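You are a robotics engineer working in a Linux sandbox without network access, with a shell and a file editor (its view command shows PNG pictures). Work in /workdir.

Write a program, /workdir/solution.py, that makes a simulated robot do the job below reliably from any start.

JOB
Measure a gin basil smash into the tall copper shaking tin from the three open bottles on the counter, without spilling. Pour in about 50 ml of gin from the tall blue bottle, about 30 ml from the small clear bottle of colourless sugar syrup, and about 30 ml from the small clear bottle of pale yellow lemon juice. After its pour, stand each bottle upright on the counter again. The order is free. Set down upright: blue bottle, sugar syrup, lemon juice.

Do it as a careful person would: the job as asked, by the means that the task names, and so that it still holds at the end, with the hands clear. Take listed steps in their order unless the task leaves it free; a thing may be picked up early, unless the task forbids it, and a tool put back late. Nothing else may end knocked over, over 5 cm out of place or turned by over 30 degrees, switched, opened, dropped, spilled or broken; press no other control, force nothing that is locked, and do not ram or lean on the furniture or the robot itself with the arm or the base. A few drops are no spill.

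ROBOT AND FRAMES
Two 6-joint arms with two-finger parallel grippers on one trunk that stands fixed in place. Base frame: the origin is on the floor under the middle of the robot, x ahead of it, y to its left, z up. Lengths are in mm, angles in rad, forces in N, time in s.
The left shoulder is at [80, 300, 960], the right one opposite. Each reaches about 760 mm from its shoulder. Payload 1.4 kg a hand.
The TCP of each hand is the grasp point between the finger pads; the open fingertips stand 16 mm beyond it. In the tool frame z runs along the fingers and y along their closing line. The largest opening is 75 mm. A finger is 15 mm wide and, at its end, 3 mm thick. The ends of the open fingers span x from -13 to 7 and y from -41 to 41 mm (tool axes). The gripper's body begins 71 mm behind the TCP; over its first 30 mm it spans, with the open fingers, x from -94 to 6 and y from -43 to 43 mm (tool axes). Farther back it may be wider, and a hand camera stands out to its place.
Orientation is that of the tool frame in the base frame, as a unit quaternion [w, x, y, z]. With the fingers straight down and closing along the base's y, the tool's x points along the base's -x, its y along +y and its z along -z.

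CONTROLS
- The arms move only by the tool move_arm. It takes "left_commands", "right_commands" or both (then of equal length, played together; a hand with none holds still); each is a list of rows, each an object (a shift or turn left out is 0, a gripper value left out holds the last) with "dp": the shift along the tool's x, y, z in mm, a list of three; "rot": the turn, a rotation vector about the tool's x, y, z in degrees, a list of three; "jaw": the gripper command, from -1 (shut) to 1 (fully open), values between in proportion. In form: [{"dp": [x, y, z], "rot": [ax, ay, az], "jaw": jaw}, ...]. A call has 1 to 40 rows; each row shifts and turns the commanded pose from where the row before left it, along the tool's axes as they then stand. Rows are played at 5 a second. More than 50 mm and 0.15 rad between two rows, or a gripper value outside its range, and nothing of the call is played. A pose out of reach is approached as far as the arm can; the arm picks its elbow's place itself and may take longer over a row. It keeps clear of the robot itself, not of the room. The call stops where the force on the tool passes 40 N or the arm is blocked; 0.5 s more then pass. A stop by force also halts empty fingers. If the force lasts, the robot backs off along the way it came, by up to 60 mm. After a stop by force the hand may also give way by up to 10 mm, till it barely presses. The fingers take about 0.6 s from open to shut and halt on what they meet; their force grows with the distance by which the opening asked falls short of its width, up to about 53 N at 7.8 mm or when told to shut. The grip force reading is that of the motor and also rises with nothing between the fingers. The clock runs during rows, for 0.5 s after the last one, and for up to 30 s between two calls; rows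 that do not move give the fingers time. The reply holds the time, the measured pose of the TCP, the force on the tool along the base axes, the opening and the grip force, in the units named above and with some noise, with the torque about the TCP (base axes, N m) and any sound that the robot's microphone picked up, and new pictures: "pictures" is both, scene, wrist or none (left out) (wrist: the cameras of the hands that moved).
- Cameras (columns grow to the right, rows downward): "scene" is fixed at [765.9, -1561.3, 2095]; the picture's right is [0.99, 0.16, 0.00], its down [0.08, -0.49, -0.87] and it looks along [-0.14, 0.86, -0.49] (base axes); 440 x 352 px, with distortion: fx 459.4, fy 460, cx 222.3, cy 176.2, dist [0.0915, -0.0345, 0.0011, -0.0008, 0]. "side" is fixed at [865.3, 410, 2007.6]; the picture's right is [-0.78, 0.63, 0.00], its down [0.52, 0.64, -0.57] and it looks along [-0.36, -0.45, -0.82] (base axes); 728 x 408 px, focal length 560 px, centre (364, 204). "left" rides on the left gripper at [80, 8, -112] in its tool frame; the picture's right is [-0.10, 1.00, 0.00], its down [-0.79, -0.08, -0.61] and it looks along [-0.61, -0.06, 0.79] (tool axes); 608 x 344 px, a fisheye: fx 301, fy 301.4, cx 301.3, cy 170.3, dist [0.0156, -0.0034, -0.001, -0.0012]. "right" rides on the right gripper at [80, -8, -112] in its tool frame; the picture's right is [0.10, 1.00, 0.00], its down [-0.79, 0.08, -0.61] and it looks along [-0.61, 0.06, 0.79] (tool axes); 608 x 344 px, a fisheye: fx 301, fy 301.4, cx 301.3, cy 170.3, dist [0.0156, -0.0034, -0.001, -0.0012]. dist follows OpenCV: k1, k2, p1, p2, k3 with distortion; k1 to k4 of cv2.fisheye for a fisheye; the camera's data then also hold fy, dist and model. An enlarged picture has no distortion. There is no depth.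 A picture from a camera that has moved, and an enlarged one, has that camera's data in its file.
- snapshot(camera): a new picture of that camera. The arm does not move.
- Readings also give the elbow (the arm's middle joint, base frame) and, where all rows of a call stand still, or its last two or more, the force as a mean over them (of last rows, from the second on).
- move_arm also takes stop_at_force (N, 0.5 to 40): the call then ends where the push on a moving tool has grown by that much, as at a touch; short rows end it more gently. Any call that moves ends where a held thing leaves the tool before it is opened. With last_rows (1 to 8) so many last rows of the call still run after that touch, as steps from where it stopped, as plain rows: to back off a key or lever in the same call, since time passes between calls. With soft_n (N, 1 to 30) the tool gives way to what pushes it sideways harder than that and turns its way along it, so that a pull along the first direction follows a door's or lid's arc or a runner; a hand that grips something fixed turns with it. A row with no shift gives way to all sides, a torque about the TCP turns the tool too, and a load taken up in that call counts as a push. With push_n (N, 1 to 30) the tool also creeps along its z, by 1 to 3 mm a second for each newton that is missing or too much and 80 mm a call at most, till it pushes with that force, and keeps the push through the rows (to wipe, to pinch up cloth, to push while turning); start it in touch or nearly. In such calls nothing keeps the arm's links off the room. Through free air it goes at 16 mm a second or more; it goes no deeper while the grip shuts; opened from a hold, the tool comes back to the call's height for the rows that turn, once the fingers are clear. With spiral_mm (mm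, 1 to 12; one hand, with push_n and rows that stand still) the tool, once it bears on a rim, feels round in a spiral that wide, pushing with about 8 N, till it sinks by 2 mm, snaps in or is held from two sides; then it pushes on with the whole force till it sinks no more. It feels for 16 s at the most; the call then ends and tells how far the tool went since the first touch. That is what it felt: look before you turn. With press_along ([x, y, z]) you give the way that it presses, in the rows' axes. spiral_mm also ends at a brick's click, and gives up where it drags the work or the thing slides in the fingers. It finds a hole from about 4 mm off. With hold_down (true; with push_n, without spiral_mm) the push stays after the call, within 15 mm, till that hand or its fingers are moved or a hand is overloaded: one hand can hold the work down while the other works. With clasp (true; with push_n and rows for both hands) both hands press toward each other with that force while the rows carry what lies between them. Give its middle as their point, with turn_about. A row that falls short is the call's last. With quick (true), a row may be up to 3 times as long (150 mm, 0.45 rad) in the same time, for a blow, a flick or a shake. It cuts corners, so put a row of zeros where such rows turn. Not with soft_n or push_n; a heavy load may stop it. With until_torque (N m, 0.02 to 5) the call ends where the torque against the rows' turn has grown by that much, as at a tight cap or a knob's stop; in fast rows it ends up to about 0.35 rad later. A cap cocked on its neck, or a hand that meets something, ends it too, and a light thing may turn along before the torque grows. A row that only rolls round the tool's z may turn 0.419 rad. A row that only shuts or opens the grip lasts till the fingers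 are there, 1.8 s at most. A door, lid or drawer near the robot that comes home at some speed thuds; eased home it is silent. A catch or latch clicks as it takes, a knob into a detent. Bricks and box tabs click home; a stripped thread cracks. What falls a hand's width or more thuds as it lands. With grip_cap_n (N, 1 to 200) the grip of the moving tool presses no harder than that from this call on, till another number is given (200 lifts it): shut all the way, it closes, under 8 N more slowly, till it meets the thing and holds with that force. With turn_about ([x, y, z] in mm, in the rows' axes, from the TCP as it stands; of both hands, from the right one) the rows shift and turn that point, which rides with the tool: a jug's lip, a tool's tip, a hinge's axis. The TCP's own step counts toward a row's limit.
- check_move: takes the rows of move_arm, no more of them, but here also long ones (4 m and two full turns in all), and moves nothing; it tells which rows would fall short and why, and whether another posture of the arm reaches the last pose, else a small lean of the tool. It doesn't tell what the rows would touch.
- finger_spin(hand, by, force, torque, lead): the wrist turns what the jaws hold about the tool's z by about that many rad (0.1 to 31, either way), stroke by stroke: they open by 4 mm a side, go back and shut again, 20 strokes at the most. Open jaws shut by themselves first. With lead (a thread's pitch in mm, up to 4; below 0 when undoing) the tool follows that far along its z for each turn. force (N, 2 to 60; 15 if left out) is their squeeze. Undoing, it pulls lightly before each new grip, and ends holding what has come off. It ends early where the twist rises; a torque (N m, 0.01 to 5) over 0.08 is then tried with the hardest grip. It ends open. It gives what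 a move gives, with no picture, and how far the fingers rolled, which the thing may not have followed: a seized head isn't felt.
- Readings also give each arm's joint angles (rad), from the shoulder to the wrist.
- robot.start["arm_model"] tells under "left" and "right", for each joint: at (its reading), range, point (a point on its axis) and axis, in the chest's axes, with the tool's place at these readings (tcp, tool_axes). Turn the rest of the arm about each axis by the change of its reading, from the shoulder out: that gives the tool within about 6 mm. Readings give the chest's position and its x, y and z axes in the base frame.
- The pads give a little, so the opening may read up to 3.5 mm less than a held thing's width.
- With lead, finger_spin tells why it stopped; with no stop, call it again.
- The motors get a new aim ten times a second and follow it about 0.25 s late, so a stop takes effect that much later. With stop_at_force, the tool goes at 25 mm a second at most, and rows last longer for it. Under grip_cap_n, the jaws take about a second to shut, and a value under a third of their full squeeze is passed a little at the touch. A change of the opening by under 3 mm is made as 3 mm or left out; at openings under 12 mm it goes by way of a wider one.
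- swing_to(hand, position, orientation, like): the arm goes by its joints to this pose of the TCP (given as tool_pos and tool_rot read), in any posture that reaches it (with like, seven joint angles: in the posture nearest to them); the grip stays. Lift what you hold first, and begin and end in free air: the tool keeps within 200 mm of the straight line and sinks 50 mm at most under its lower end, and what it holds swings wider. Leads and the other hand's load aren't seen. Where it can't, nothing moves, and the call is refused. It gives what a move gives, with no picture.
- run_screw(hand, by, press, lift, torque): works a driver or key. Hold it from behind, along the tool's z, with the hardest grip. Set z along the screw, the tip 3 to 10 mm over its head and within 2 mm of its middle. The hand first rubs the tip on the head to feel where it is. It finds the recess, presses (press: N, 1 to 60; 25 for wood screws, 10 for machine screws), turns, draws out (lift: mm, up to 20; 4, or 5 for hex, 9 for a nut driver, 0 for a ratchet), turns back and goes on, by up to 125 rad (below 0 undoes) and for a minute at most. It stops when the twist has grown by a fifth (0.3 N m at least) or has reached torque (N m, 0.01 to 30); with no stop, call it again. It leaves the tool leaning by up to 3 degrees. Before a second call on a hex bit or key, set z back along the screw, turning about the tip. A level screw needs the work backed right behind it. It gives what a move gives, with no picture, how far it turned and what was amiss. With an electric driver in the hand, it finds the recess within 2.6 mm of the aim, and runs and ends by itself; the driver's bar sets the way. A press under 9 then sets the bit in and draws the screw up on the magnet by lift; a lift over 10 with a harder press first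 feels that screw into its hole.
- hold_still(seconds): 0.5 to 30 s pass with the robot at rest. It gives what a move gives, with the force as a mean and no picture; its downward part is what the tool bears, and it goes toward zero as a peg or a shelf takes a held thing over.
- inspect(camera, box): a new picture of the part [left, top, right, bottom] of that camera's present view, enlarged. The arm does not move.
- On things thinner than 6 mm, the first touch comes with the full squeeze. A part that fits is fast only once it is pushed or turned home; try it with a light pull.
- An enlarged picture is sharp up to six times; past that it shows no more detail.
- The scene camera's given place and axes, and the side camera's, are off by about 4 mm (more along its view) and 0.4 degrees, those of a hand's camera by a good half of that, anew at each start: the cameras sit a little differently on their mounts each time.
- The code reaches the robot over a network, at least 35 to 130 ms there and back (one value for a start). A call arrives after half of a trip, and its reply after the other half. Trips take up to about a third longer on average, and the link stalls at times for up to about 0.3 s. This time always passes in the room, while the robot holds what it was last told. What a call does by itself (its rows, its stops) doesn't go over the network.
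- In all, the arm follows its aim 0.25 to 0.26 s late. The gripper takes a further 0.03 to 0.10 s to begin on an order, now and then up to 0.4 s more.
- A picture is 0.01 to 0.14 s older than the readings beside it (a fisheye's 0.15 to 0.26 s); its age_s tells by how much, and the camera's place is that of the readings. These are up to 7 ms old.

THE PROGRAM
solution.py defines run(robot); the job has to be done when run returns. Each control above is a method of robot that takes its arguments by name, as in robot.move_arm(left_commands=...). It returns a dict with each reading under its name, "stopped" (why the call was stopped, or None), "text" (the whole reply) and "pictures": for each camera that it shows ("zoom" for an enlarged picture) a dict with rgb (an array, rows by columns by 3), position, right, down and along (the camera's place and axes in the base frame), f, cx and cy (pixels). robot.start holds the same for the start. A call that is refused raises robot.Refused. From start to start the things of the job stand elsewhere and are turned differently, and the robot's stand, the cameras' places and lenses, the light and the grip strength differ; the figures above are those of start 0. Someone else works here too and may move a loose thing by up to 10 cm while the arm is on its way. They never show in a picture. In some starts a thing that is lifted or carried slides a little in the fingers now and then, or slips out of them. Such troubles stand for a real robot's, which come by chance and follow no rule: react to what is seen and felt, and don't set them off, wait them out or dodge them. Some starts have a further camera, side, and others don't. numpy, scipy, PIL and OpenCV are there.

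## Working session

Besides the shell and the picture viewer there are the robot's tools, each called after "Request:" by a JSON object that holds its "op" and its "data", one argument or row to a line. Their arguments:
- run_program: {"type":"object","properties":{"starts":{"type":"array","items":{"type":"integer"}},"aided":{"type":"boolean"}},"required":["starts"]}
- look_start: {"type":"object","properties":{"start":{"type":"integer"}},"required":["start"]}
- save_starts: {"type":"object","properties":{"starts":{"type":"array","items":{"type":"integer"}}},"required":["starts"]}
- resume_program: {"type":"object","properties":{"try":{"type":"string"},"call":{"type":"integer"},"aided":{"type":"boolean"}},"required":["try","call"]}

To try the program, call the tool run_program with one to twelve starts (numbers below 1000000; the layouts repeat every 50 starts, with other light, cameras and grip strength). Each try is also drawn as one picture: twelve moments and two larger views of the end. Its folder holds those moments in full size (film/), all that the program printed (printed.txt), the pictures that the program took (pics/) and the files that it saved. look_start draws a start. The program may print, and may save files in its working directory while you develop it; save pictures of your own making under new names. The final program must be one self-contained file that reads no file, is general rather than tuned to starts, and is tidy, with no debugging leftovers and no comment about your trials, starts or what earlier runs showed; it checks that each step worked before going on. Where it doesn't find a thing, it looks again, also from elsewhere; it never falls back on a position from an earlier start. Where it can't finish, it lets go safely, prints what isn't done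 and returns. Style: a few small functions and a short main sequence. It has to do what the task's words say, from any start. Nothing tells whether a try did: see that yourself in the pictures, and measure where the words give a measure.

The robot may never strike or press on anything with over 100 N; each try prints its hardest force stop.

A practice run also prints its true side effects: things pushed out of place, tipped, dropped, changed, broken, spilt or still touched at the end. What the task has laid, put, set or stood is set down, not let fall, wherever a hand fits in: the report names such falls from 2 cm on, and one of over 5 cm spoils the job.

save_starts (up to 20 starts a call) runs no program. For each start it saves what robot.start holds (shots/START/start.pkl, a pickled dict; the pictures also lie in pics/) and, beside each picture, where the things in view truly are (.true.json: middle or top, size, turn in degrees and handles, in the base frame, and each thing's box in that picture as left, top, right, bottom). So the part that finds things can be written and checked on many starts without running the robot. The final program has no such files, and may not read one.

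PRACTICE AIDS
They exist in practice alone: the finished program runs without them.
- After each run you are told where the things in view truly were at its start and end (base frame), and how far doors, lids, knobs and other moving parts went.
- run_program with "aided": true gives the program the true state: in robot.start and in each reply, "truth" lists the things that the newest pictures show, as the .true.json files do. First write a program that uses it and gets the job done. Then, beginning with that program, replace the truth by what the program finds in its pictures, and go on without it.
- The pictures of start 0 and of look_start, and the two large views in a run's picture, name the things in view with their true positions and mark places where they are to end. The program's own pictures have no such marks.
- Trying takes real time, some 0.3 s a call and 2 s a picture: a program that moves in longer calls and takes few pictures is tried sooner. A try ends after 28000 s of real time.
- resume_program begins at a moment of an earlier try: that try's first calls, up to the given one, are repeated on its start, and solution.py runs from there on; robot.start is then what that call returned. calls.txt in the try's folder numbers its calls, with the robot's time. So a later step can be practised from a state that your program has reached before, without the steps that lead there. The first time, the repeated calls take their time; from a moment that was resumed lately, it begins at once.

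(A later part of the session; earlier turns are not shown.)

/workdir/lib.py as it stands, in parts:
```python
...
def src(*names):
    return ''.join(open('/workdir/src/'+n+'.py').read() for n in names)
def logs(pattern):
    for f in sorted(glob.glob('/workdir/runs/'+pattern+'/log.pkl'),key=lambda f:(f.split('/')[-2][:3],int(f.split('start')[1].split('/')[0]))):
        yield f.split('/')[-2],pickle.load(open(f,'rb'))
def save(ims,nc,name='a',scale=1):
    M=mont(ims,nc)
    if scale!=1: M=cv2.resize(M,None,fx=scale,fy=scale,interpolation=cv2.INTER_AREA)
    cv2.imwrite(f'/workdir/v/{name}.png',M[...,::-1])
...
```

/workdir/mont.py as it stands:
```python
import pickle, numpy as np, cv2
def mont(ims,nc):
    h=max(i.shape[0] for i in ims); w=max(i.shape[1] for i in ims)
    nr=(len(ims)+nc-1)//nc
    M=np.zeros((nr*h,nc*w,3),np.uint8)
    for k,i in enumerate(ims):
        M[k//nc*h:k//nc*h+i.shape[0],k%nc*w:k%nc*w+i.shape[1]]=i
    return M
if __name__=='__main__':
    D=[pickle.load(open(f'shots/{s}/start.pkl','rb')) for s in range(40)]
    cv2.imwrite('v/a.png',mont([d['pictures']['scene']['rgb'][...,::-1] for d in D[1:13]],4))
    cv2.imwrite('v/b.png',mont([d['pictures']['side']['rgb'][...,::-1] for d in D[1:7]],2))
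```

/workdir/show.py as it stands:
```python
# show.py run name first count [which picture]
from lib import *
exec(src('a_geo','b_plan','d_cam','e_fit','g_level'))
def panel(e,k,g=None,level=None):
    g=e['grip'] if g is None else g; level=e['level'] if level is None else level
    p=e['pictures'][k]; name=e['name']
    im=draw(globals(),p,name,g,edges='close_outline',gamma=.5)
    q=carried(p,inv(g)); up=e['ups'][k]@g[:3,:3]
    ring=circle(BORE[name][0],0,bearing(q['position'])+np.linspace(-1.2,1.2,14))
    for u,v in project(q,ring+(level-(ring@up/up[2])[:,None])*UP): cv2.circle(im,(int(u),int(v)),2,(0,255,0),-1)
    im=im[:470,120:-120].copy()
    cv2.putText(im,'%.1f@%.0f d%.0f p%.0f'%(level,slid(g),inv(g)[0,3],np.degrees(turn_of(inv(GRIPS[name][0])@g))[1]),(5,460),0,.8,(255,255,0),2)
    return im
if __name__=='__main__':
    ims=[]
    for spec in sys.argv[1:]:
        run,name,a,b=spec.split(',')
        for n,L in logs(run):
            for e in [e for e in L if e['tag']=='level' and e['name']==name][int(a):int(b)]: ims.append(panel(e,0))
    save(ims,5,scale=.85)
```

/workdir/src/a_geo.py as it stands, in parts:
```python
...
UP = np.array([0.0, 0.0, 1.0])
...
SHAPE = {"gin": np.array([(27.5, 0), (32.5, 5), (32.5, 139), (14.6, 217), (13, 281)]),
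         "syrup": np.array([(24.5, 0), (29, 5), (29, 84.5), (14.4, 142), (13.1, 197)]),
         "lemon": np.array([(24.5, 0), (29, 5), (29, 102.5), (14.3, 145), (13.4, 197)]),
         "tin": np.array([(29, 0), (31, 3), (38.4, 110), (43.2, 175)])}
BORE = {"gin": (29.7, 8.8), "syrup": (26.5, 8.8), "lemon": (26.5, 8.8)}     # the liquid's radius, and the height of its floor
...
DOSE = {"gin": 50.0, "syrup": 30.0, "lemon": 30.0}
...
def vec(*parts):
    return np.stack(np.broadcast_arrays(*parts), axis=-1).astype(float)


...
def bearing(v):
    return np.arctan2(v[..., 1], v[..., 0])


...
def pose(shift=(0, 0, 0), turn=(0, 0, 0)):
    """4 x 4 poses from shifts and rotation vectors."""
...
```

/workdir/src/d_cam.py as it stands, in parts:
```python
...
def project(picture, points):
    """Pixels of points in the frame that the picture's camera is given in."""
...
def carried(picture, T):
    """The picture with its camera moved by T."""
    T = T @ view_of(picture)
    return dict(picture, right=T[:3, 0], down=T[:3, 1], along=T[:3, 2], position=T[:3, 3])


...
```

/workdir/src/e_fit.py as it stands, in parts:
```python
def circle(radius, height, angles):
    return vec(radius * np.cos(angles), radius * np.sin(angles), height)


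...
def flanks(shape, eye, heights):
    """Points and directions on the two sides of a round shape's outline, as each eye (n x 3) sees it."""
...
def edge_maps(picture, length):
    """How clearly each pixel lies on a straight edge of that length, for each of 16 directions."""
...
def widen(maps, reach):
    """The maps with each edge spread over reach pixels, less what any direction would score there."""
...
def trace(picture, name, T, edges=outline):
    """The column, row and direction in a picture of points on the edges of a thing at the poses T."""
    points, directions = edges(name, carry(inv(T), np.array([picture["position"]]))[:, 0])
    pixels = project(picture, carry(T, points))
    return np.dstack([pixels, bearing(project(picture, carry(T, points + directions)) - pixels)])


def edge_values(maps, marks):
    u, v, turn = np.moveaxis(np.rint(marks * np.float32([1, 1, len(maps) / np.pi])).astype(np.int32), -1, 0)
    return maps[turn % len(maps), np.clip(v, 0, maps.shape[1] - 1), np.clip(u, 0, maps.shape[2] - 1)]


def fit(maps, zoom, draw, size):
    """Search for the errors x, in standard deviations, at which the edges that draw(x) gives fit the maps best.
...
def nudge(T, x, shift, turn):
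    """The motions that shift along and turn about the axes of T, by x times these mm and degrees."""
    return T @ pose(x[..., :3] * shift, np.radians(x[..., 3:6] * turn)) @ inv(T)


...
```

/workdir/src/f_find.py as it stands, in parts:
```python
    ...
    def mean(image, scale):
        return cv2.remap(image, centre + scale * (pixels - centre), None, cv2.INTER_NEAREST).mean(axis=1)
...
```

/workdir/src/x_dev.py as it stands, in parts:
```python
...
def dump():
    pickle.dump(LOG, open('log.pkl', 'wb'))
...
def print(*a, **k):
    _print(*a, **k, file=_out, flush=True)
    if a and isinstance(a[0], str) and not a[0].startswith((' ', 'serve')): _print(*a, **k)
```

View /workdir/v/a.png

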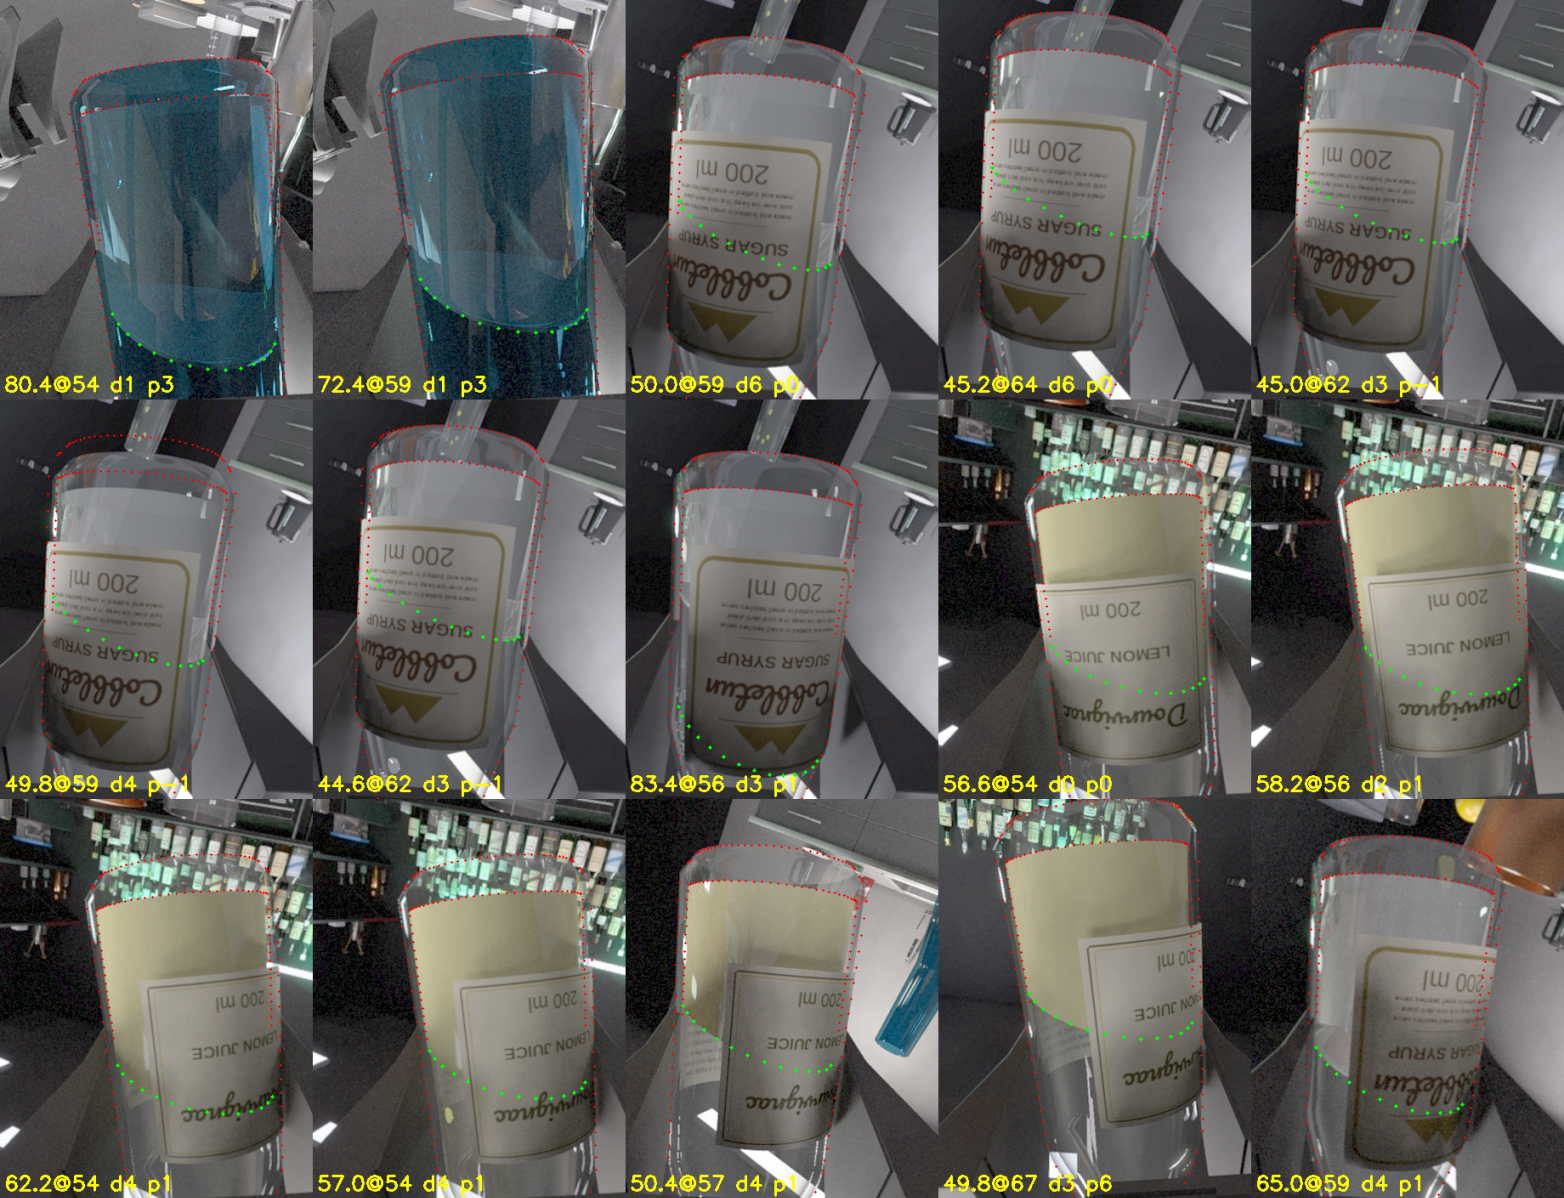

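```bash
cd /workdir; cat > src/g_level.py <<'E'


# ---------------------------------------------------------------- reading a held bottle

LEVELS = np.arange(14, 120, 0.2)


def wall(picture, radius, heights, up=UP):
    """The log colours on rings round a bottle's near side, square to up; the picture is given in the bottle's frame."""
    ring = circle(radius, 0, bearing(picture["position"]) + np.linspace(-1.2, 1.2, 72))
    points = ring + (heights[:, None, None] - (ring @ up / up[2])[:, None]) * UP
    return cv2.remap(np.log(picture["rgb"].astype(np.float32) + 25), project(picture, points).astype(np.float32), None, cv2.INTER_LINEAR)


def level_scores(picture, name, up):
    """How clearly a picture shows the liquid's edge at each level."""
    step = np.gradient(cv2.GaussianBlur(wall(picture, BORE[name][0], LEVELS, up), (0, 0), 0.7, sigmaY=2), axis=0)
    along = norm(cv2.blur(step, (11, 1)), axis=2)
    return (along / np.sqrt(cv2.blur((step ** 2).sum(axis=2), (11, 21)) + 2e-5)).mean(axis=1)


def slid(grip):
    """The height on a bottle at which the fingers hold it."""
    return inv(grip)[2, 3]


def fit_held(picture, name, grip, fresh):
    """The held bottle's frame in the tool frame, and whether its foot shows; if that has slid out of view, its shoulder tells how far."""
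    def posed(x):
        return nudge(grip @ pose(slid(grip) * UP), x, [3, 2.5, 4] if fresh else [0.8, 0.5, 4], [1 if fresh else 0.3, 2.5, 0]) @ grip @ pose(-2 * UP)
    def sides(name, eye):
        return flanks(SHAPE[name], eye, np.arange(1, SHAPE[name][-1, 1], 2))
    maps, slides = edge_maps(picture, 8), np.arange(0, 90, 2)
    x, score, weight = fit(maps, picture["f"] / 125, lambda x: trace(picture, name, posed(x), close_outline), 6)
    lower = posed(inv(np.eye(6) + weight) @ weight @ x) @ pose(vec(0, 0, -slides))
    scores = edge_values(widen(maps, 2), trace(picture, name, lower, sides)).sum(axis=1) - 0.05 * slides
    blue = wall(carried(picture, inv(lower[0])), SHAPE[name][0, 0], np.array([-2, -1.2, 1.2, 2])) @ [-1, 0, 1]
    DIAG.append((score, scores.max() - scores[0], np.median(blue[2:] - blue[:2]), lower[0], edge_values(widen(maps, 2), trace(picture, name, lower[0] @ pose(vec(0, 0, np.array([0, 9, 14]))), sides)).sum(axis=1)))  # dev
    if scores.max() > scores[0] + 7:
        return lower[scores.argmax()], False
    if name == "gin" and np.median(blue[2:] - blue[:2]) < 0.12:
        return lower[4], False
    return lower[0], True
E
cat > t15.py <<'E'
from lib import *
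from multiprocessing import Pool
cv2.setNumThreads(1)
DIAG=[]
exec(src('a_geo','b_plan','d_cam','e_fit','g_level'))
def job(a):
    n,L=a; R=[]; g=None
    for i,e in enumerate([e for e in L if e['tag']=='level']):
        name=e['name']; fresh=e['fresh']
        if fresh or not ok: g=e['before']
        r=dict(n=n,name=name,side=e['side'],i=i,old=e['level'],fresh=fresh,P=[])
        for k,p in enumerate(e['pictures']):
            g,ok=fit_held(p,name,g,fresh and k==0)
            t=e['truths'][k]; z=SHAPE[name][-1,1]/2-(inv(t['tool']@g)@(t['centre']+[1]))[2] if 'centre' in t else np.nan
            r['P'].append(dict(g=g,ok=ok,z=z,diag=DIAG[-1],up=e['ups'][k]))
            if not ok: break
        R.append(r)
    return R
if __name__=='__main__':
    R=sum(Pool(2).map(job,[a for a in logs(sys.argv[1])],1),[])
    pickle.dump(R,open('t15.pkl','wb'))
    last=None
    for r in sorted(R,key=lambda r:r['name']):
        k=(r['n'][9:],r['name'],r['side'][0])
        if k!=last: print('\n',*k,end=': '); last=k
        print('/'.join('%.1f%s'%(slid(p['g']),'' if p['ok'] else '!') for p in r['P'])+' z%.0f;'%r['P'][-1]['z'],end=' ')
    print()
    for name in DOSE:
        D=[p['diag'] for r in R if r['name']==name for p in r['P'] if p['ok']]
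        print(name,'score',np.percentile([d[0] for d in D],[0,5,50])*100,'gain',np.percentile([d[1] for d in D],[50,95,100]),'blue',np.percentile([d[2] for d in D],[0,5,50])*100,'drop9/14',np.percentile([d[4][0]-d[4][1:] for d in D],[0,5,50],axis=0).T)
        print('  rejected',[(round(float(p['diag'][1])),round(float(p['diag'][2]),2)) for r in R if r['name']==name for p in r['P'] if not p['ok']])
E
time python3 t15.py '039*' | cut -c1-220
```

```text
 1 gin l: 55.9/56.2 z3; 56.2/56.5 z3; 56.3/56.6 z4; 56.3/56.8 z3; 59.4/59.5 z4; 65.5/65.3 z3; 69.5/85.1! z-4; 
 2 gin l: 57.3/60.2 z2; 60.0/60.3 z2; 60.2/60.1 z2; 60.9/61.1 z1; 60.6/60.9 z1; 
 3 gin l: 55.0/55.0 z6; 55.2/55.3 z6; 66.6/67.0 z6; 58.2/58.2 z5; 58.1/58.1 z6; 73.2! z4; 
 4 gin r: 55.7/56.4 z7; 55.8/64.0! z-1; 56.1/64.2! z-1; 56.2/64.2! z-1; 56.0/56.2 z7; 
 6 gin l: 54.6/54.4 z7; 54.7/54.9 z6; 54.8/54.7 z7; 55.0/54.7 z6; 55.0/54.8 z6; 54.9/54.9 z6; 
 7 gin l: 54.0/54.1 z3; 54.3/54.3 z3; 54.2/56.8 z2; 56.9/56.8 z3; 57.1/57.0 z2; 59.6/67.0 z1; 
 7 gin r: 130.9! z2; 
 7 gin l: 54.7/55.1 z2; 
 8 gin r: 54.7/55.2 z5; 54.4/55.1 z4; 54.6/54.8 z5; 
 10 gin r: 117.1! z-2; 116.9! z8; 
 10 gin l: 52.0/60.2! z-10; 52.2/60.3! z-11; 
 10 gin r: 58.9/67.4! z-5; 57.2/65.7! z-5; 57.4/66.4! z-5; 57.3/65.6! z-3; 63.8! z-11; 
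 10 gin l: 54.1/62.6! z-11; 
 11 gin r: 57.5/57.3 z6; 57.9/57.2 z6; 57.8/57.4 z6; 57.9/57.4 z5; 57.7/57.4 z6; 57.8/57.2 z6; 
 12 gin r: 56.1/55.1 z6; 56.1/55.6 z6; 56.2/55.8 z6; 56.4/55.9 z5; 56.2/55.5 z6; 56.0/55.7 z6; 
 13 gin r: 55.9/56.0 z6; 56.3/55.9 z6; 56.4/56.1 z6; 56.2/56.1 z6; 56.3/55.9 z6; 56.8/56.6 z5; 
 14 gin l: 55.8/55.8 z4; 55.6/56.3 z4; 56.3/56.2 z4; 55.9/56.1 z4; 
 1 lemon l: 55.3/55.3 z1; 55.5/55.7 z0; 55.5/55.6 z1; 56.0/55.9 z-0; 
 2 lemon l: 60.0/60.3 z-1; 65.7/65.8 z-0; 56.7/56.9 z-0; 61.0/61.7 z-0; 61.3/61.6 z0; 
 3 lemon l: 58.9/59.2 z0; 60.7/60.4 z0; 60.9/61.0 z0; 60.6/60.8 z0; 
 4 lemon l: 54.0/54.0 z-5; 55.7/56.1 z-5; 54.3/54.4 z-5; 54.1/54.6 z-5; 55.3/55.9 z-6; 56.2/56.6 z-5; 56.9/56.6 z-5; 57.3/57.8 z-6; 65.1/65.5 z-7; 
 6 lemon r: 56.9/57.2 z3; 55.7/55.5 z5; 55.9/55.5 z5; 55.8/55.3 z5; 
 7 lemon l: 51.8/51.6 z-2; 51.6/51.5 z-2; 57.2/57.4 z-2; 61.4/61.6 z-2; 65.8/66.2 z-2; 
 8 lemon l: 57.2/57.8 z2; 58.1/58.5 z1; 59.8/60.4 z1; 68.4/68.8 z2; 
 11 lemon r: 55.3/55.1 z1; 55.5/55.3 z1; 55.6/55.3 z1; 55.1/55.4 z0; 
 12 lemon l: 54.9/54.6 z3; 54.8/54.5 z4; 54.9/54.5 z4; 54.8/54.4 z4; 
 13 lemon l: 53.2/52.8 z-6; 56.2/56.4 z-7; 56.3/56.0 z-7; 56.1/55.9 z-6; 
 14 lemon l: 67.2/67.7 z1; 66.6/67.3 z3; 67.1/67.2 z2; 66.9/67.0 z2; 
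 1 syrup r: 54.4/55.0 z3; 55.2/55.7 z3; 55.6/57.5 z2; 57.7/60.3 z2; 
 2 syrup l: 52.4/51.9 z-0; 52.1/51.3 z-1; 52.2/52.0 z-1; 52.2/52.0 z-1; 
 3 syrup r: 54.0/54.3 z6; 55.4/55.4 z5; 55.6/55.6 z5; 55.3/55.2 z5; 55.4/55.7 z5; 
 4 syrup r: 62.8/63.4 z5; 68.7/68.9 z5; 55.7/56.9 z5; 61.7/61.9 z5; 61.5/61.5 z5; 
 6 syrup r: 55.7/56.0 z5; 55.5/56.2 z5; 55.6/55.6 z5; 55.1/55.6 z5; 
 7 syrup r: 56.6/57.1 z1; 56.6/57.3 z2; 57.9/58.5 z2; 60.4/61.1 z1; 
 8 syrup r: 52.3/52.3 z2; 52.7/50.5 z4; 52.9/53.3 z1; 59.4/63.8 z-4; 
 11 syrup r: 58.0/58.0 z1; 59.2/58.6 z1; 58.3/58.2 z1; 58.3/58.0 z0; 58.3/57.8 z1; 57.8/57.8 z0; 
 12 syrup l: 49.3/49.3 z3; 49.5/49.1 z3; 49.4/49.1 z3; 49.2/49.0 z3; 
 13 syrup r: 95.3! z-2; 58.9/58.6 z2; 64.4/64.0 z2; 61.6/61.1 z1; 55.7/59.3 z1; 62.1/62.1 z1; 56.3/55.9 z1; 97.0! z-5; 57.1/56.4 z1; 56.9/56.4 z1; 57.3/57.2 z1; 
 14 syrup r: 55.8/55.4 z1; 55.7/55.2 z2; 55.4/55.5 z1; 55.5/55.5 z1; 
gin score [36.  44.1 51.8] gain [0.  2.1 3.9] blue [12.  15.4 38.3] drop9/14 [[ 2.5  4.2  8.5]
 [ 3.6  6.3 11.7]]
  rejected [(1, 0.0), (6, 0.1), (0, 0.1), (0, 0.12), (0, 0.12), (37, 0.0), (30, 0.0), (26, 0.01), (1, 0.03), (2, 0.03), (0, 0.11), (0, 0.1), (0, 0.11), (0, 0.11), (0, 0.11), (0, 0.06)]
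syrup score [25.6 30.2 50.6] gain [0.  1.5 5.8] blue [-8.  -6.3  1.2] drop9/14 [[-2.2  4.9 14.8]
 [ 2.2  8.8 18.9]]
  rejected [(34, -0.0), (37, -0.0)]
lemon score [32.9 35.7 42.1] gain [0.  0.6 3.6] blue [-9.5 -4.4 -0.7] drop9/14 [[-4.2  3.6  8.9]
 [ 2.5  5.3 11.1]]
  rejected []
real	7m40.264s
user	14m7.078s
sys	0m40.340s
```

```bash
cd /workdir; cat > t16.py <<'E'
from lib import *
from multiprocessing import Pool
cv2.setNumThreads(1)
exec(src('a_geo','b_plan','d_cam','e_fit','g_level'))
def variants(strip,name):
    step=np.gradient(cv2.GaussianBlur(strip,(0,0),0.7,sigmaY=2),axis=0)
    out=[]
    def sc(step,w,p):
        along=norm(cv2.blur(step,(w,1)).reshape(step.shape),axis=2)
        return ((along/np.sqrt(cv2.blur((step**2).sum(axis=2),(w,21))+2e-5))**p).mean(axis=1)
    out.append(sc(step,11,1)); out.append(sc(step,21,2)); out.append(sc(step,21,3))
    st=step@np.float32([[.33,1.5,.75],[.33,-1.5,.75],[.33,0,-1.5]]) if name!='lemon' else step@np.float32([[.2,0,1.5],[.2,0,1.5],[.2,0,-3]])
    out.append(sc(st if name=='lemon' else step,15,3))
    return out
def job(a):
    n,L=a; R=[]
    for i,e in enumerate([e for e in L if e['tag']=='level']):
        name,g=e['name'],e['grip']
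        S=np.array([[variants(wall(carried(p,inv(g)),BORE[name][0],LEVELS,u@g[:3,:3]+[0,l,0]),name) for p,u in zip(e['pictures'],e['ups'])] for l in np.linspace(-.06,.06,7)])
        o=[]
        for v in range(S.shape[2]):
            s=S[:,:,v].mean(axis=1); l,k=np.unravel_index(s.argmax(),s.shape)
            o.append((LEVELS[k],s.max(),s.max()/s[:,np.abs(LEVELS-LEVELS[k])>3].max(),np.abs(LEVELS[S[l,:,v].argmax(axis=1)]-LEVELS[k]).max()))
        R.append((n[9:],name,i,np.array(o)))
    return R
if __name__=='__main__':
    R=sum(Pool(2).map(job,[a for a in logs(sys.argv[1]) if not a[0].endswith('t10')],1),[])
    for n,name,i,o in R:
        if o[0,2]<1.45 or np.ptp(o[:,0])>1 or o[:,3].max()>1.2: print(n,name,i,' | '.join('%5.1f %.1f r%.2f d%.1f'%tuple(x) for x in o))
    O=np.array([r[3] for r in R]); print(np.percentile(O[:,:,2],[20,50],axis=0))
E
time python3 t16.py '039*'
```

```text
1 lemon 11  58.6 1.0 r1.26 d0.2 |  57.8 1.2 r1.55 d0.2 |  57.8 1.9 r1.86 d0.2 |  57.8 1.9 r1.85 d0.0
1 lemon 13  49.0 1.1 r1.43 d0.0 |  49.0 1.4 r1.90 d0.0 |  49.0 2.3 r2.37 d0.0 |  49.0 2.5 r2.42 d0.0
1 lemon 14  46.0 1.0 r1.37 d0.2 |  47.0 1.1 r1.56 d8.8 |  46.2 2.0 r2.27 d43.4 |  46.6 2.3 r2.40 d0.2
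2 gin 0  91.4 1.3 r1.95 d2.0 |  91.4 2.1 r3.25 d1.8 |  91.4 3.8 r3.93 d1.8 |  91.4 3.9 r3.65 d1.8
2 gin 1  86.2 1.1 r1.41 d0.6 |  86.0 1.4 r1.85 d0.8 |  86.0 2.2 r2.42 d0.8 |  86.0 2.5 r2.22 d0.8
2 gin 3  76.2 1.2 r1.51 d0.4 |  76.2 1.5 r2.08 d0.4 |  75.6 2.3 r2.58 d0.6 |  75.6 2.5 r1.97 d1.2
2 gin 4  72.0 1.0 r1.26 d1.0 |  73.0 1.3 r1.67 d1.0 |  73.0 2.0 r1.93 d1.0 |  73.0 2.2 r1.63 d1.0
3 lemon 6  62.8 1.1 r1.55 d0.2 |  62.8 1.0 r1.57 d45.2 |  62.8 1.5 r1.74 d45.4 |  62.8 3.7 r4.03 d0.0
3 syrup 10  50.8 0.7 r1.01 d60.4 |  50.8 0.8 r1.27 d60.4 |  50.8 1.2 r1.69 d60.4 |  50.8 1.3 r1.49 d60.4
4 lemon 10  56.6 0.8 r1.01 d22.6 |  61.0 0.7 r1.13 d52.6 |  22.4 0.9 r1.06 d56.2 |  21.6 1.1 r1.25 d2.2
4 lemon 11  58.2 0.9 r1.11 d59.8 |  58.2 0.9 r1.14 d56.0 |  58.2 0.9 r1.13 d56.0 |  76.2 0.8 r1.01 d55.6
4 lemon 12  62.2 1.0 r1.31 d0.2 |  62.2 0.9 r1.43 d49.0 |  62.2 1.1 r1.34 d49.0 |  62.2 1.8 r2.27 d0.0
4 lemon 13  57.0 0.8 r1.07 d5.6 |  57.0 0.7 r1.11 d18.6 |  40.8 0.9 r1.14 d69.4 |  57.6 0.8 r1.06 d1.0
4 lemon 14  57.6 0.9 r1.18 d0.6 |  57.8 0.9 r1.46 d18.8 |  56.6 1.2 r1.56 d0.6 |  57.8 1.4 r1.95 d0.8
4 lemon 15  57.0 1.0 r1.28 d0.2 |  57.2 1.1 r1.42 d34.6 |  57.2 1.6 r1.61 d0.6 |  56.8 1.9 r2.18 d0.4
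4 lemon 16  52.0 0.9 r1.23 d0.4 |  52.0 1.0 r1.38 d0.6 |  52.0 1.4 r1.60 d0.6 |  52.0 2.2 r2.75 d0.4
4 lemon 17  50.2 0.9 r1.30 d0.6 |  50.8 1.1 r1.64 d1.0 |  50.8 1.8 r2.18 d1.0 |  50.0 1.7 r2.10 d0.8
6 lemon 10  50.4 0.9 r1.19 d35.0 |  50.4 1.0 r1.48 d0.6 |  50.4 1.5 r1.65 d0.6 |  49.0 1.3 r1.66 d0.6
7 gin 2  80.4 1.0 r1.25 d2.6 |  80.4 1.3 r1.65 d2.6 |  80.4 2.1 r1.79 d2.6 |  80.4 2.2 r1.75 d2.6
7 gin 5  72.4 0.9 r1.03 d7.2 |  72.0 1.1 r1.13 d7.2 |  72.0 1.7 r1.29 d7.2 |  72.0 1.8 r1.19 d7.2
7 gin 6 102.6 0.7 r1.03 d0.2 | 102.6 0.6 r1.11 d0.2 | 112.0 0.7 r1.02 d9.4 | 112.0 0.9 r1.07 d9.2
7 lemon 13  58.6 1.2 r1.50 d0.2 |  58.6 1.1 r1.54 d50.4 |  58.6 1.5 r1.67 d50.4 |  58.6 4.0 r5.48 d0.2
7 lemon 14  54.0 1.0 r1.33 d0.6 |  54.0 1.2 r1.73 d0.6 |  54.0 2.0 r2.33 d0.6 |  54.0 2.9 r3.24 d0.6
8 gin 0  82.4 1.0 r1.56 d1.6 |  82.4 1.1 r2.00 d1.4 |  82.4 1.6 r2.78 d1.4 |  82.4 1.9 r2.61 d1.4
8 gin 1  69.0 1.2 r1.72 d2.8 |  69.0 1.7 r2.87 d2.8 |  69.0 3.0 r4.17 d2.8 |  69.0 3.1 r3.76 d2.8
8 lemon 4  50.6 1.0 r1.36 d0.8 |  50.4 1.2 r1.75 d1.2 |  50.4 2.1 r2.50 d1.0 |  50.4 2.7 r2.88 d1.0
8 lemon 5  46.0 1.1 r1.36 d0.8 |  45.8 1.5 r2.07 d0.2 |  45.8 2.7 r3.35 d0.2 |  45.2 2.7 r2.78 d0.8
11 gin 1  70.6 1.1 r1.66 d22.4 |  70.6 1.5 r3.01 d1.6 |  70.6 2.6 r4.41 d1.6 |  70.6 2.8 r3.97 d1.6
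11 lemon 7  48.0 1.1 r1.38 d0.2 |  47.8 1.5 r1.82 d0.4 |  47.8 2.5 r2.41 d0.6 |  47.6 1.8 r2.02 d0.6
11 lemon 8  42.4 1.0 r1.30 d0.8 |  42.4 1.4 r1.68 d0.6 |  42.6 2.4 r2.41 d1.0 |  42.2 2.1 r2.83 d0.8
11 syrup 10  93.0 0.8 r1.00 d11.8 |  93.0 0.8 r1.12 d11.8 |  93.0 0.9 r1.01 d11.8 |  93.0 1.0 r1.00 d11.8
11 syrup 11  65.0 0.8 r1.01 d30.6 |  16.0 0.8 r1.01 d78.4 |  16.0 1.2 r1.04 d78.4 |  63.0 1.2 r1.01 d31.4
11 syrup 15  48.2 1.1 r1.45 d0.4 |  48.4 1.7 r2.44 d0.6 |  48.4 3.2 r3.61 d0.6 |  48.4 3.3 r3.07 d0.6
12 lemon 7  56.8 1.1 r1.44 d0.2 |  56.8 1.4 r2.15 d0.2 |  56.8 2.1 r2.17 d0.2 |  56.6 2.9 r3.37 d0.2
12 syrup 10  61.6 1.1 r1.52 d0.6 |  61.4 1.4 r1.94 d18.6 |  61.4 2.3 r2.28 d18.6 |  61.4 2.5 r2.15 d18.6
13 syrup 6  47.8 0.8 r1.16 d0.0 |  47.8 0.7 r1.23 d64.6 |  47.8 0.9 r1.37 d64.6 |  47.8 1.1 r1.32 d64.6
13 lemon 7  51.8 1.0 r1.28 d11.8 |  51.6 1.2 r1.45 d11.6 |  52.0 2.0 r1.89 d12.4 |  52.0 3.2 r3.00 d0.2
13 syrup 11  50.2 1.0 r1.40 d0.2 |  50.2 1.3 r2.03 d0.2 |  50.2 2.0 r2.56 d0.2 |  50.2 2.1 r2.33 d0.2
13 syrup 12  45.2 0.8 r1.06 d0.0 |  45.2 0.8 r1.39 d0.2 |  45.0 1.0 r1.47 d3.4 |  45.0 1.2 r1.37 d0.2
13 syrup 13  45.0 0.8 r1.03 d48.8 |  45.0 0.7 r1.18 d0.2 |  44.8 0.9 r1.25 d3.4 |  44.8 1.1 r1.32 d0.0
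13 syrup 14  49.8 0.8 r1.11 d41.6 |  49.8 0.9 r1.27 d0.2 |  49.8 1.2 r1.40 d0.2 |  49.8 1.3 r1.29 d0.2
13 syrup 15  44.6 0.8 r1.13 d12.4 |  44.6 0.8 r1.38 d12.4 |  44.6 1.1 r1.36 d12.4 |  44.6 1.3 r1.45 d12.4
13 syrup 16  83.4 0.9 r1.21 d3.6 |  83.4 0.9 r1.15 d3.6 |  83.4 1.0 r1.10 d39.4 |  83.4 1.1 r1.09 d39.4
13 syrup 17 107.6 0.7 r1.01 d61.8 | 107.6 0.7 r1.32 d19.0 | 107.6 0.9 r1.31 d19.0 | 107.6 1.1 r1.24 d19.0
14 lemon 8  49.8 0.9 r1.20 d1.0 |  49.8 1.2 r1.77 d1.0 |  49.8 2.1 r2.40 d1.0 |  49.4 1.5 r1.75 d1.2
[[1.4 1.8 2.4 2.4]
 [1.7 2.8 3.9 3.7]]
real	0m22.289s
user	0m34.648s
sys	0m6.918s
```

```bash
cd /workdir; cat > t17.py <<'E'
from show import *
ims=[]
for run,idx in (('039_start8',[0,1]),('039_start11',[1]),('039_start2',[3,4])):
    for n,L in logs(run):
        E=[e for e in L if e['tag']=='level']
        for i in idx:
            for k in (0,1): ims.append(panel(E[i],k)[130:]); print(n,i,k,E[i]['ups'][k]@E[i]['grip'][:3,:3]*57.3,E[i]['truths'][k].get('tilt'))
save(ims,4,scale=1.05)
E
python3 t17.py
```

```text
039_start8 0 0 [ 10.7 -16.6  53.8] 19
039_start8 0 1 [10.7 17.2 53.6] 21
039_start8 1 0 [ 10.4 -16.4  53.9] 19
039_start8 1 1 [10.5 17.  53.7] 20
039_start11 1 0 [ 10.3 -16.   54.1] 18
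039_start11 1 1 [10.2 17.6 53.6] 20
039_start2 3 0 [  8.2 -17.2  54. ] 18
039_start2 3 1 [ 8.8 16.2 54.3] 19
039_start2 4 0 [  8.1 -17.3  54. ] 19
039_start2 4 1 [ 8.8 16.5 54.2] 19
```

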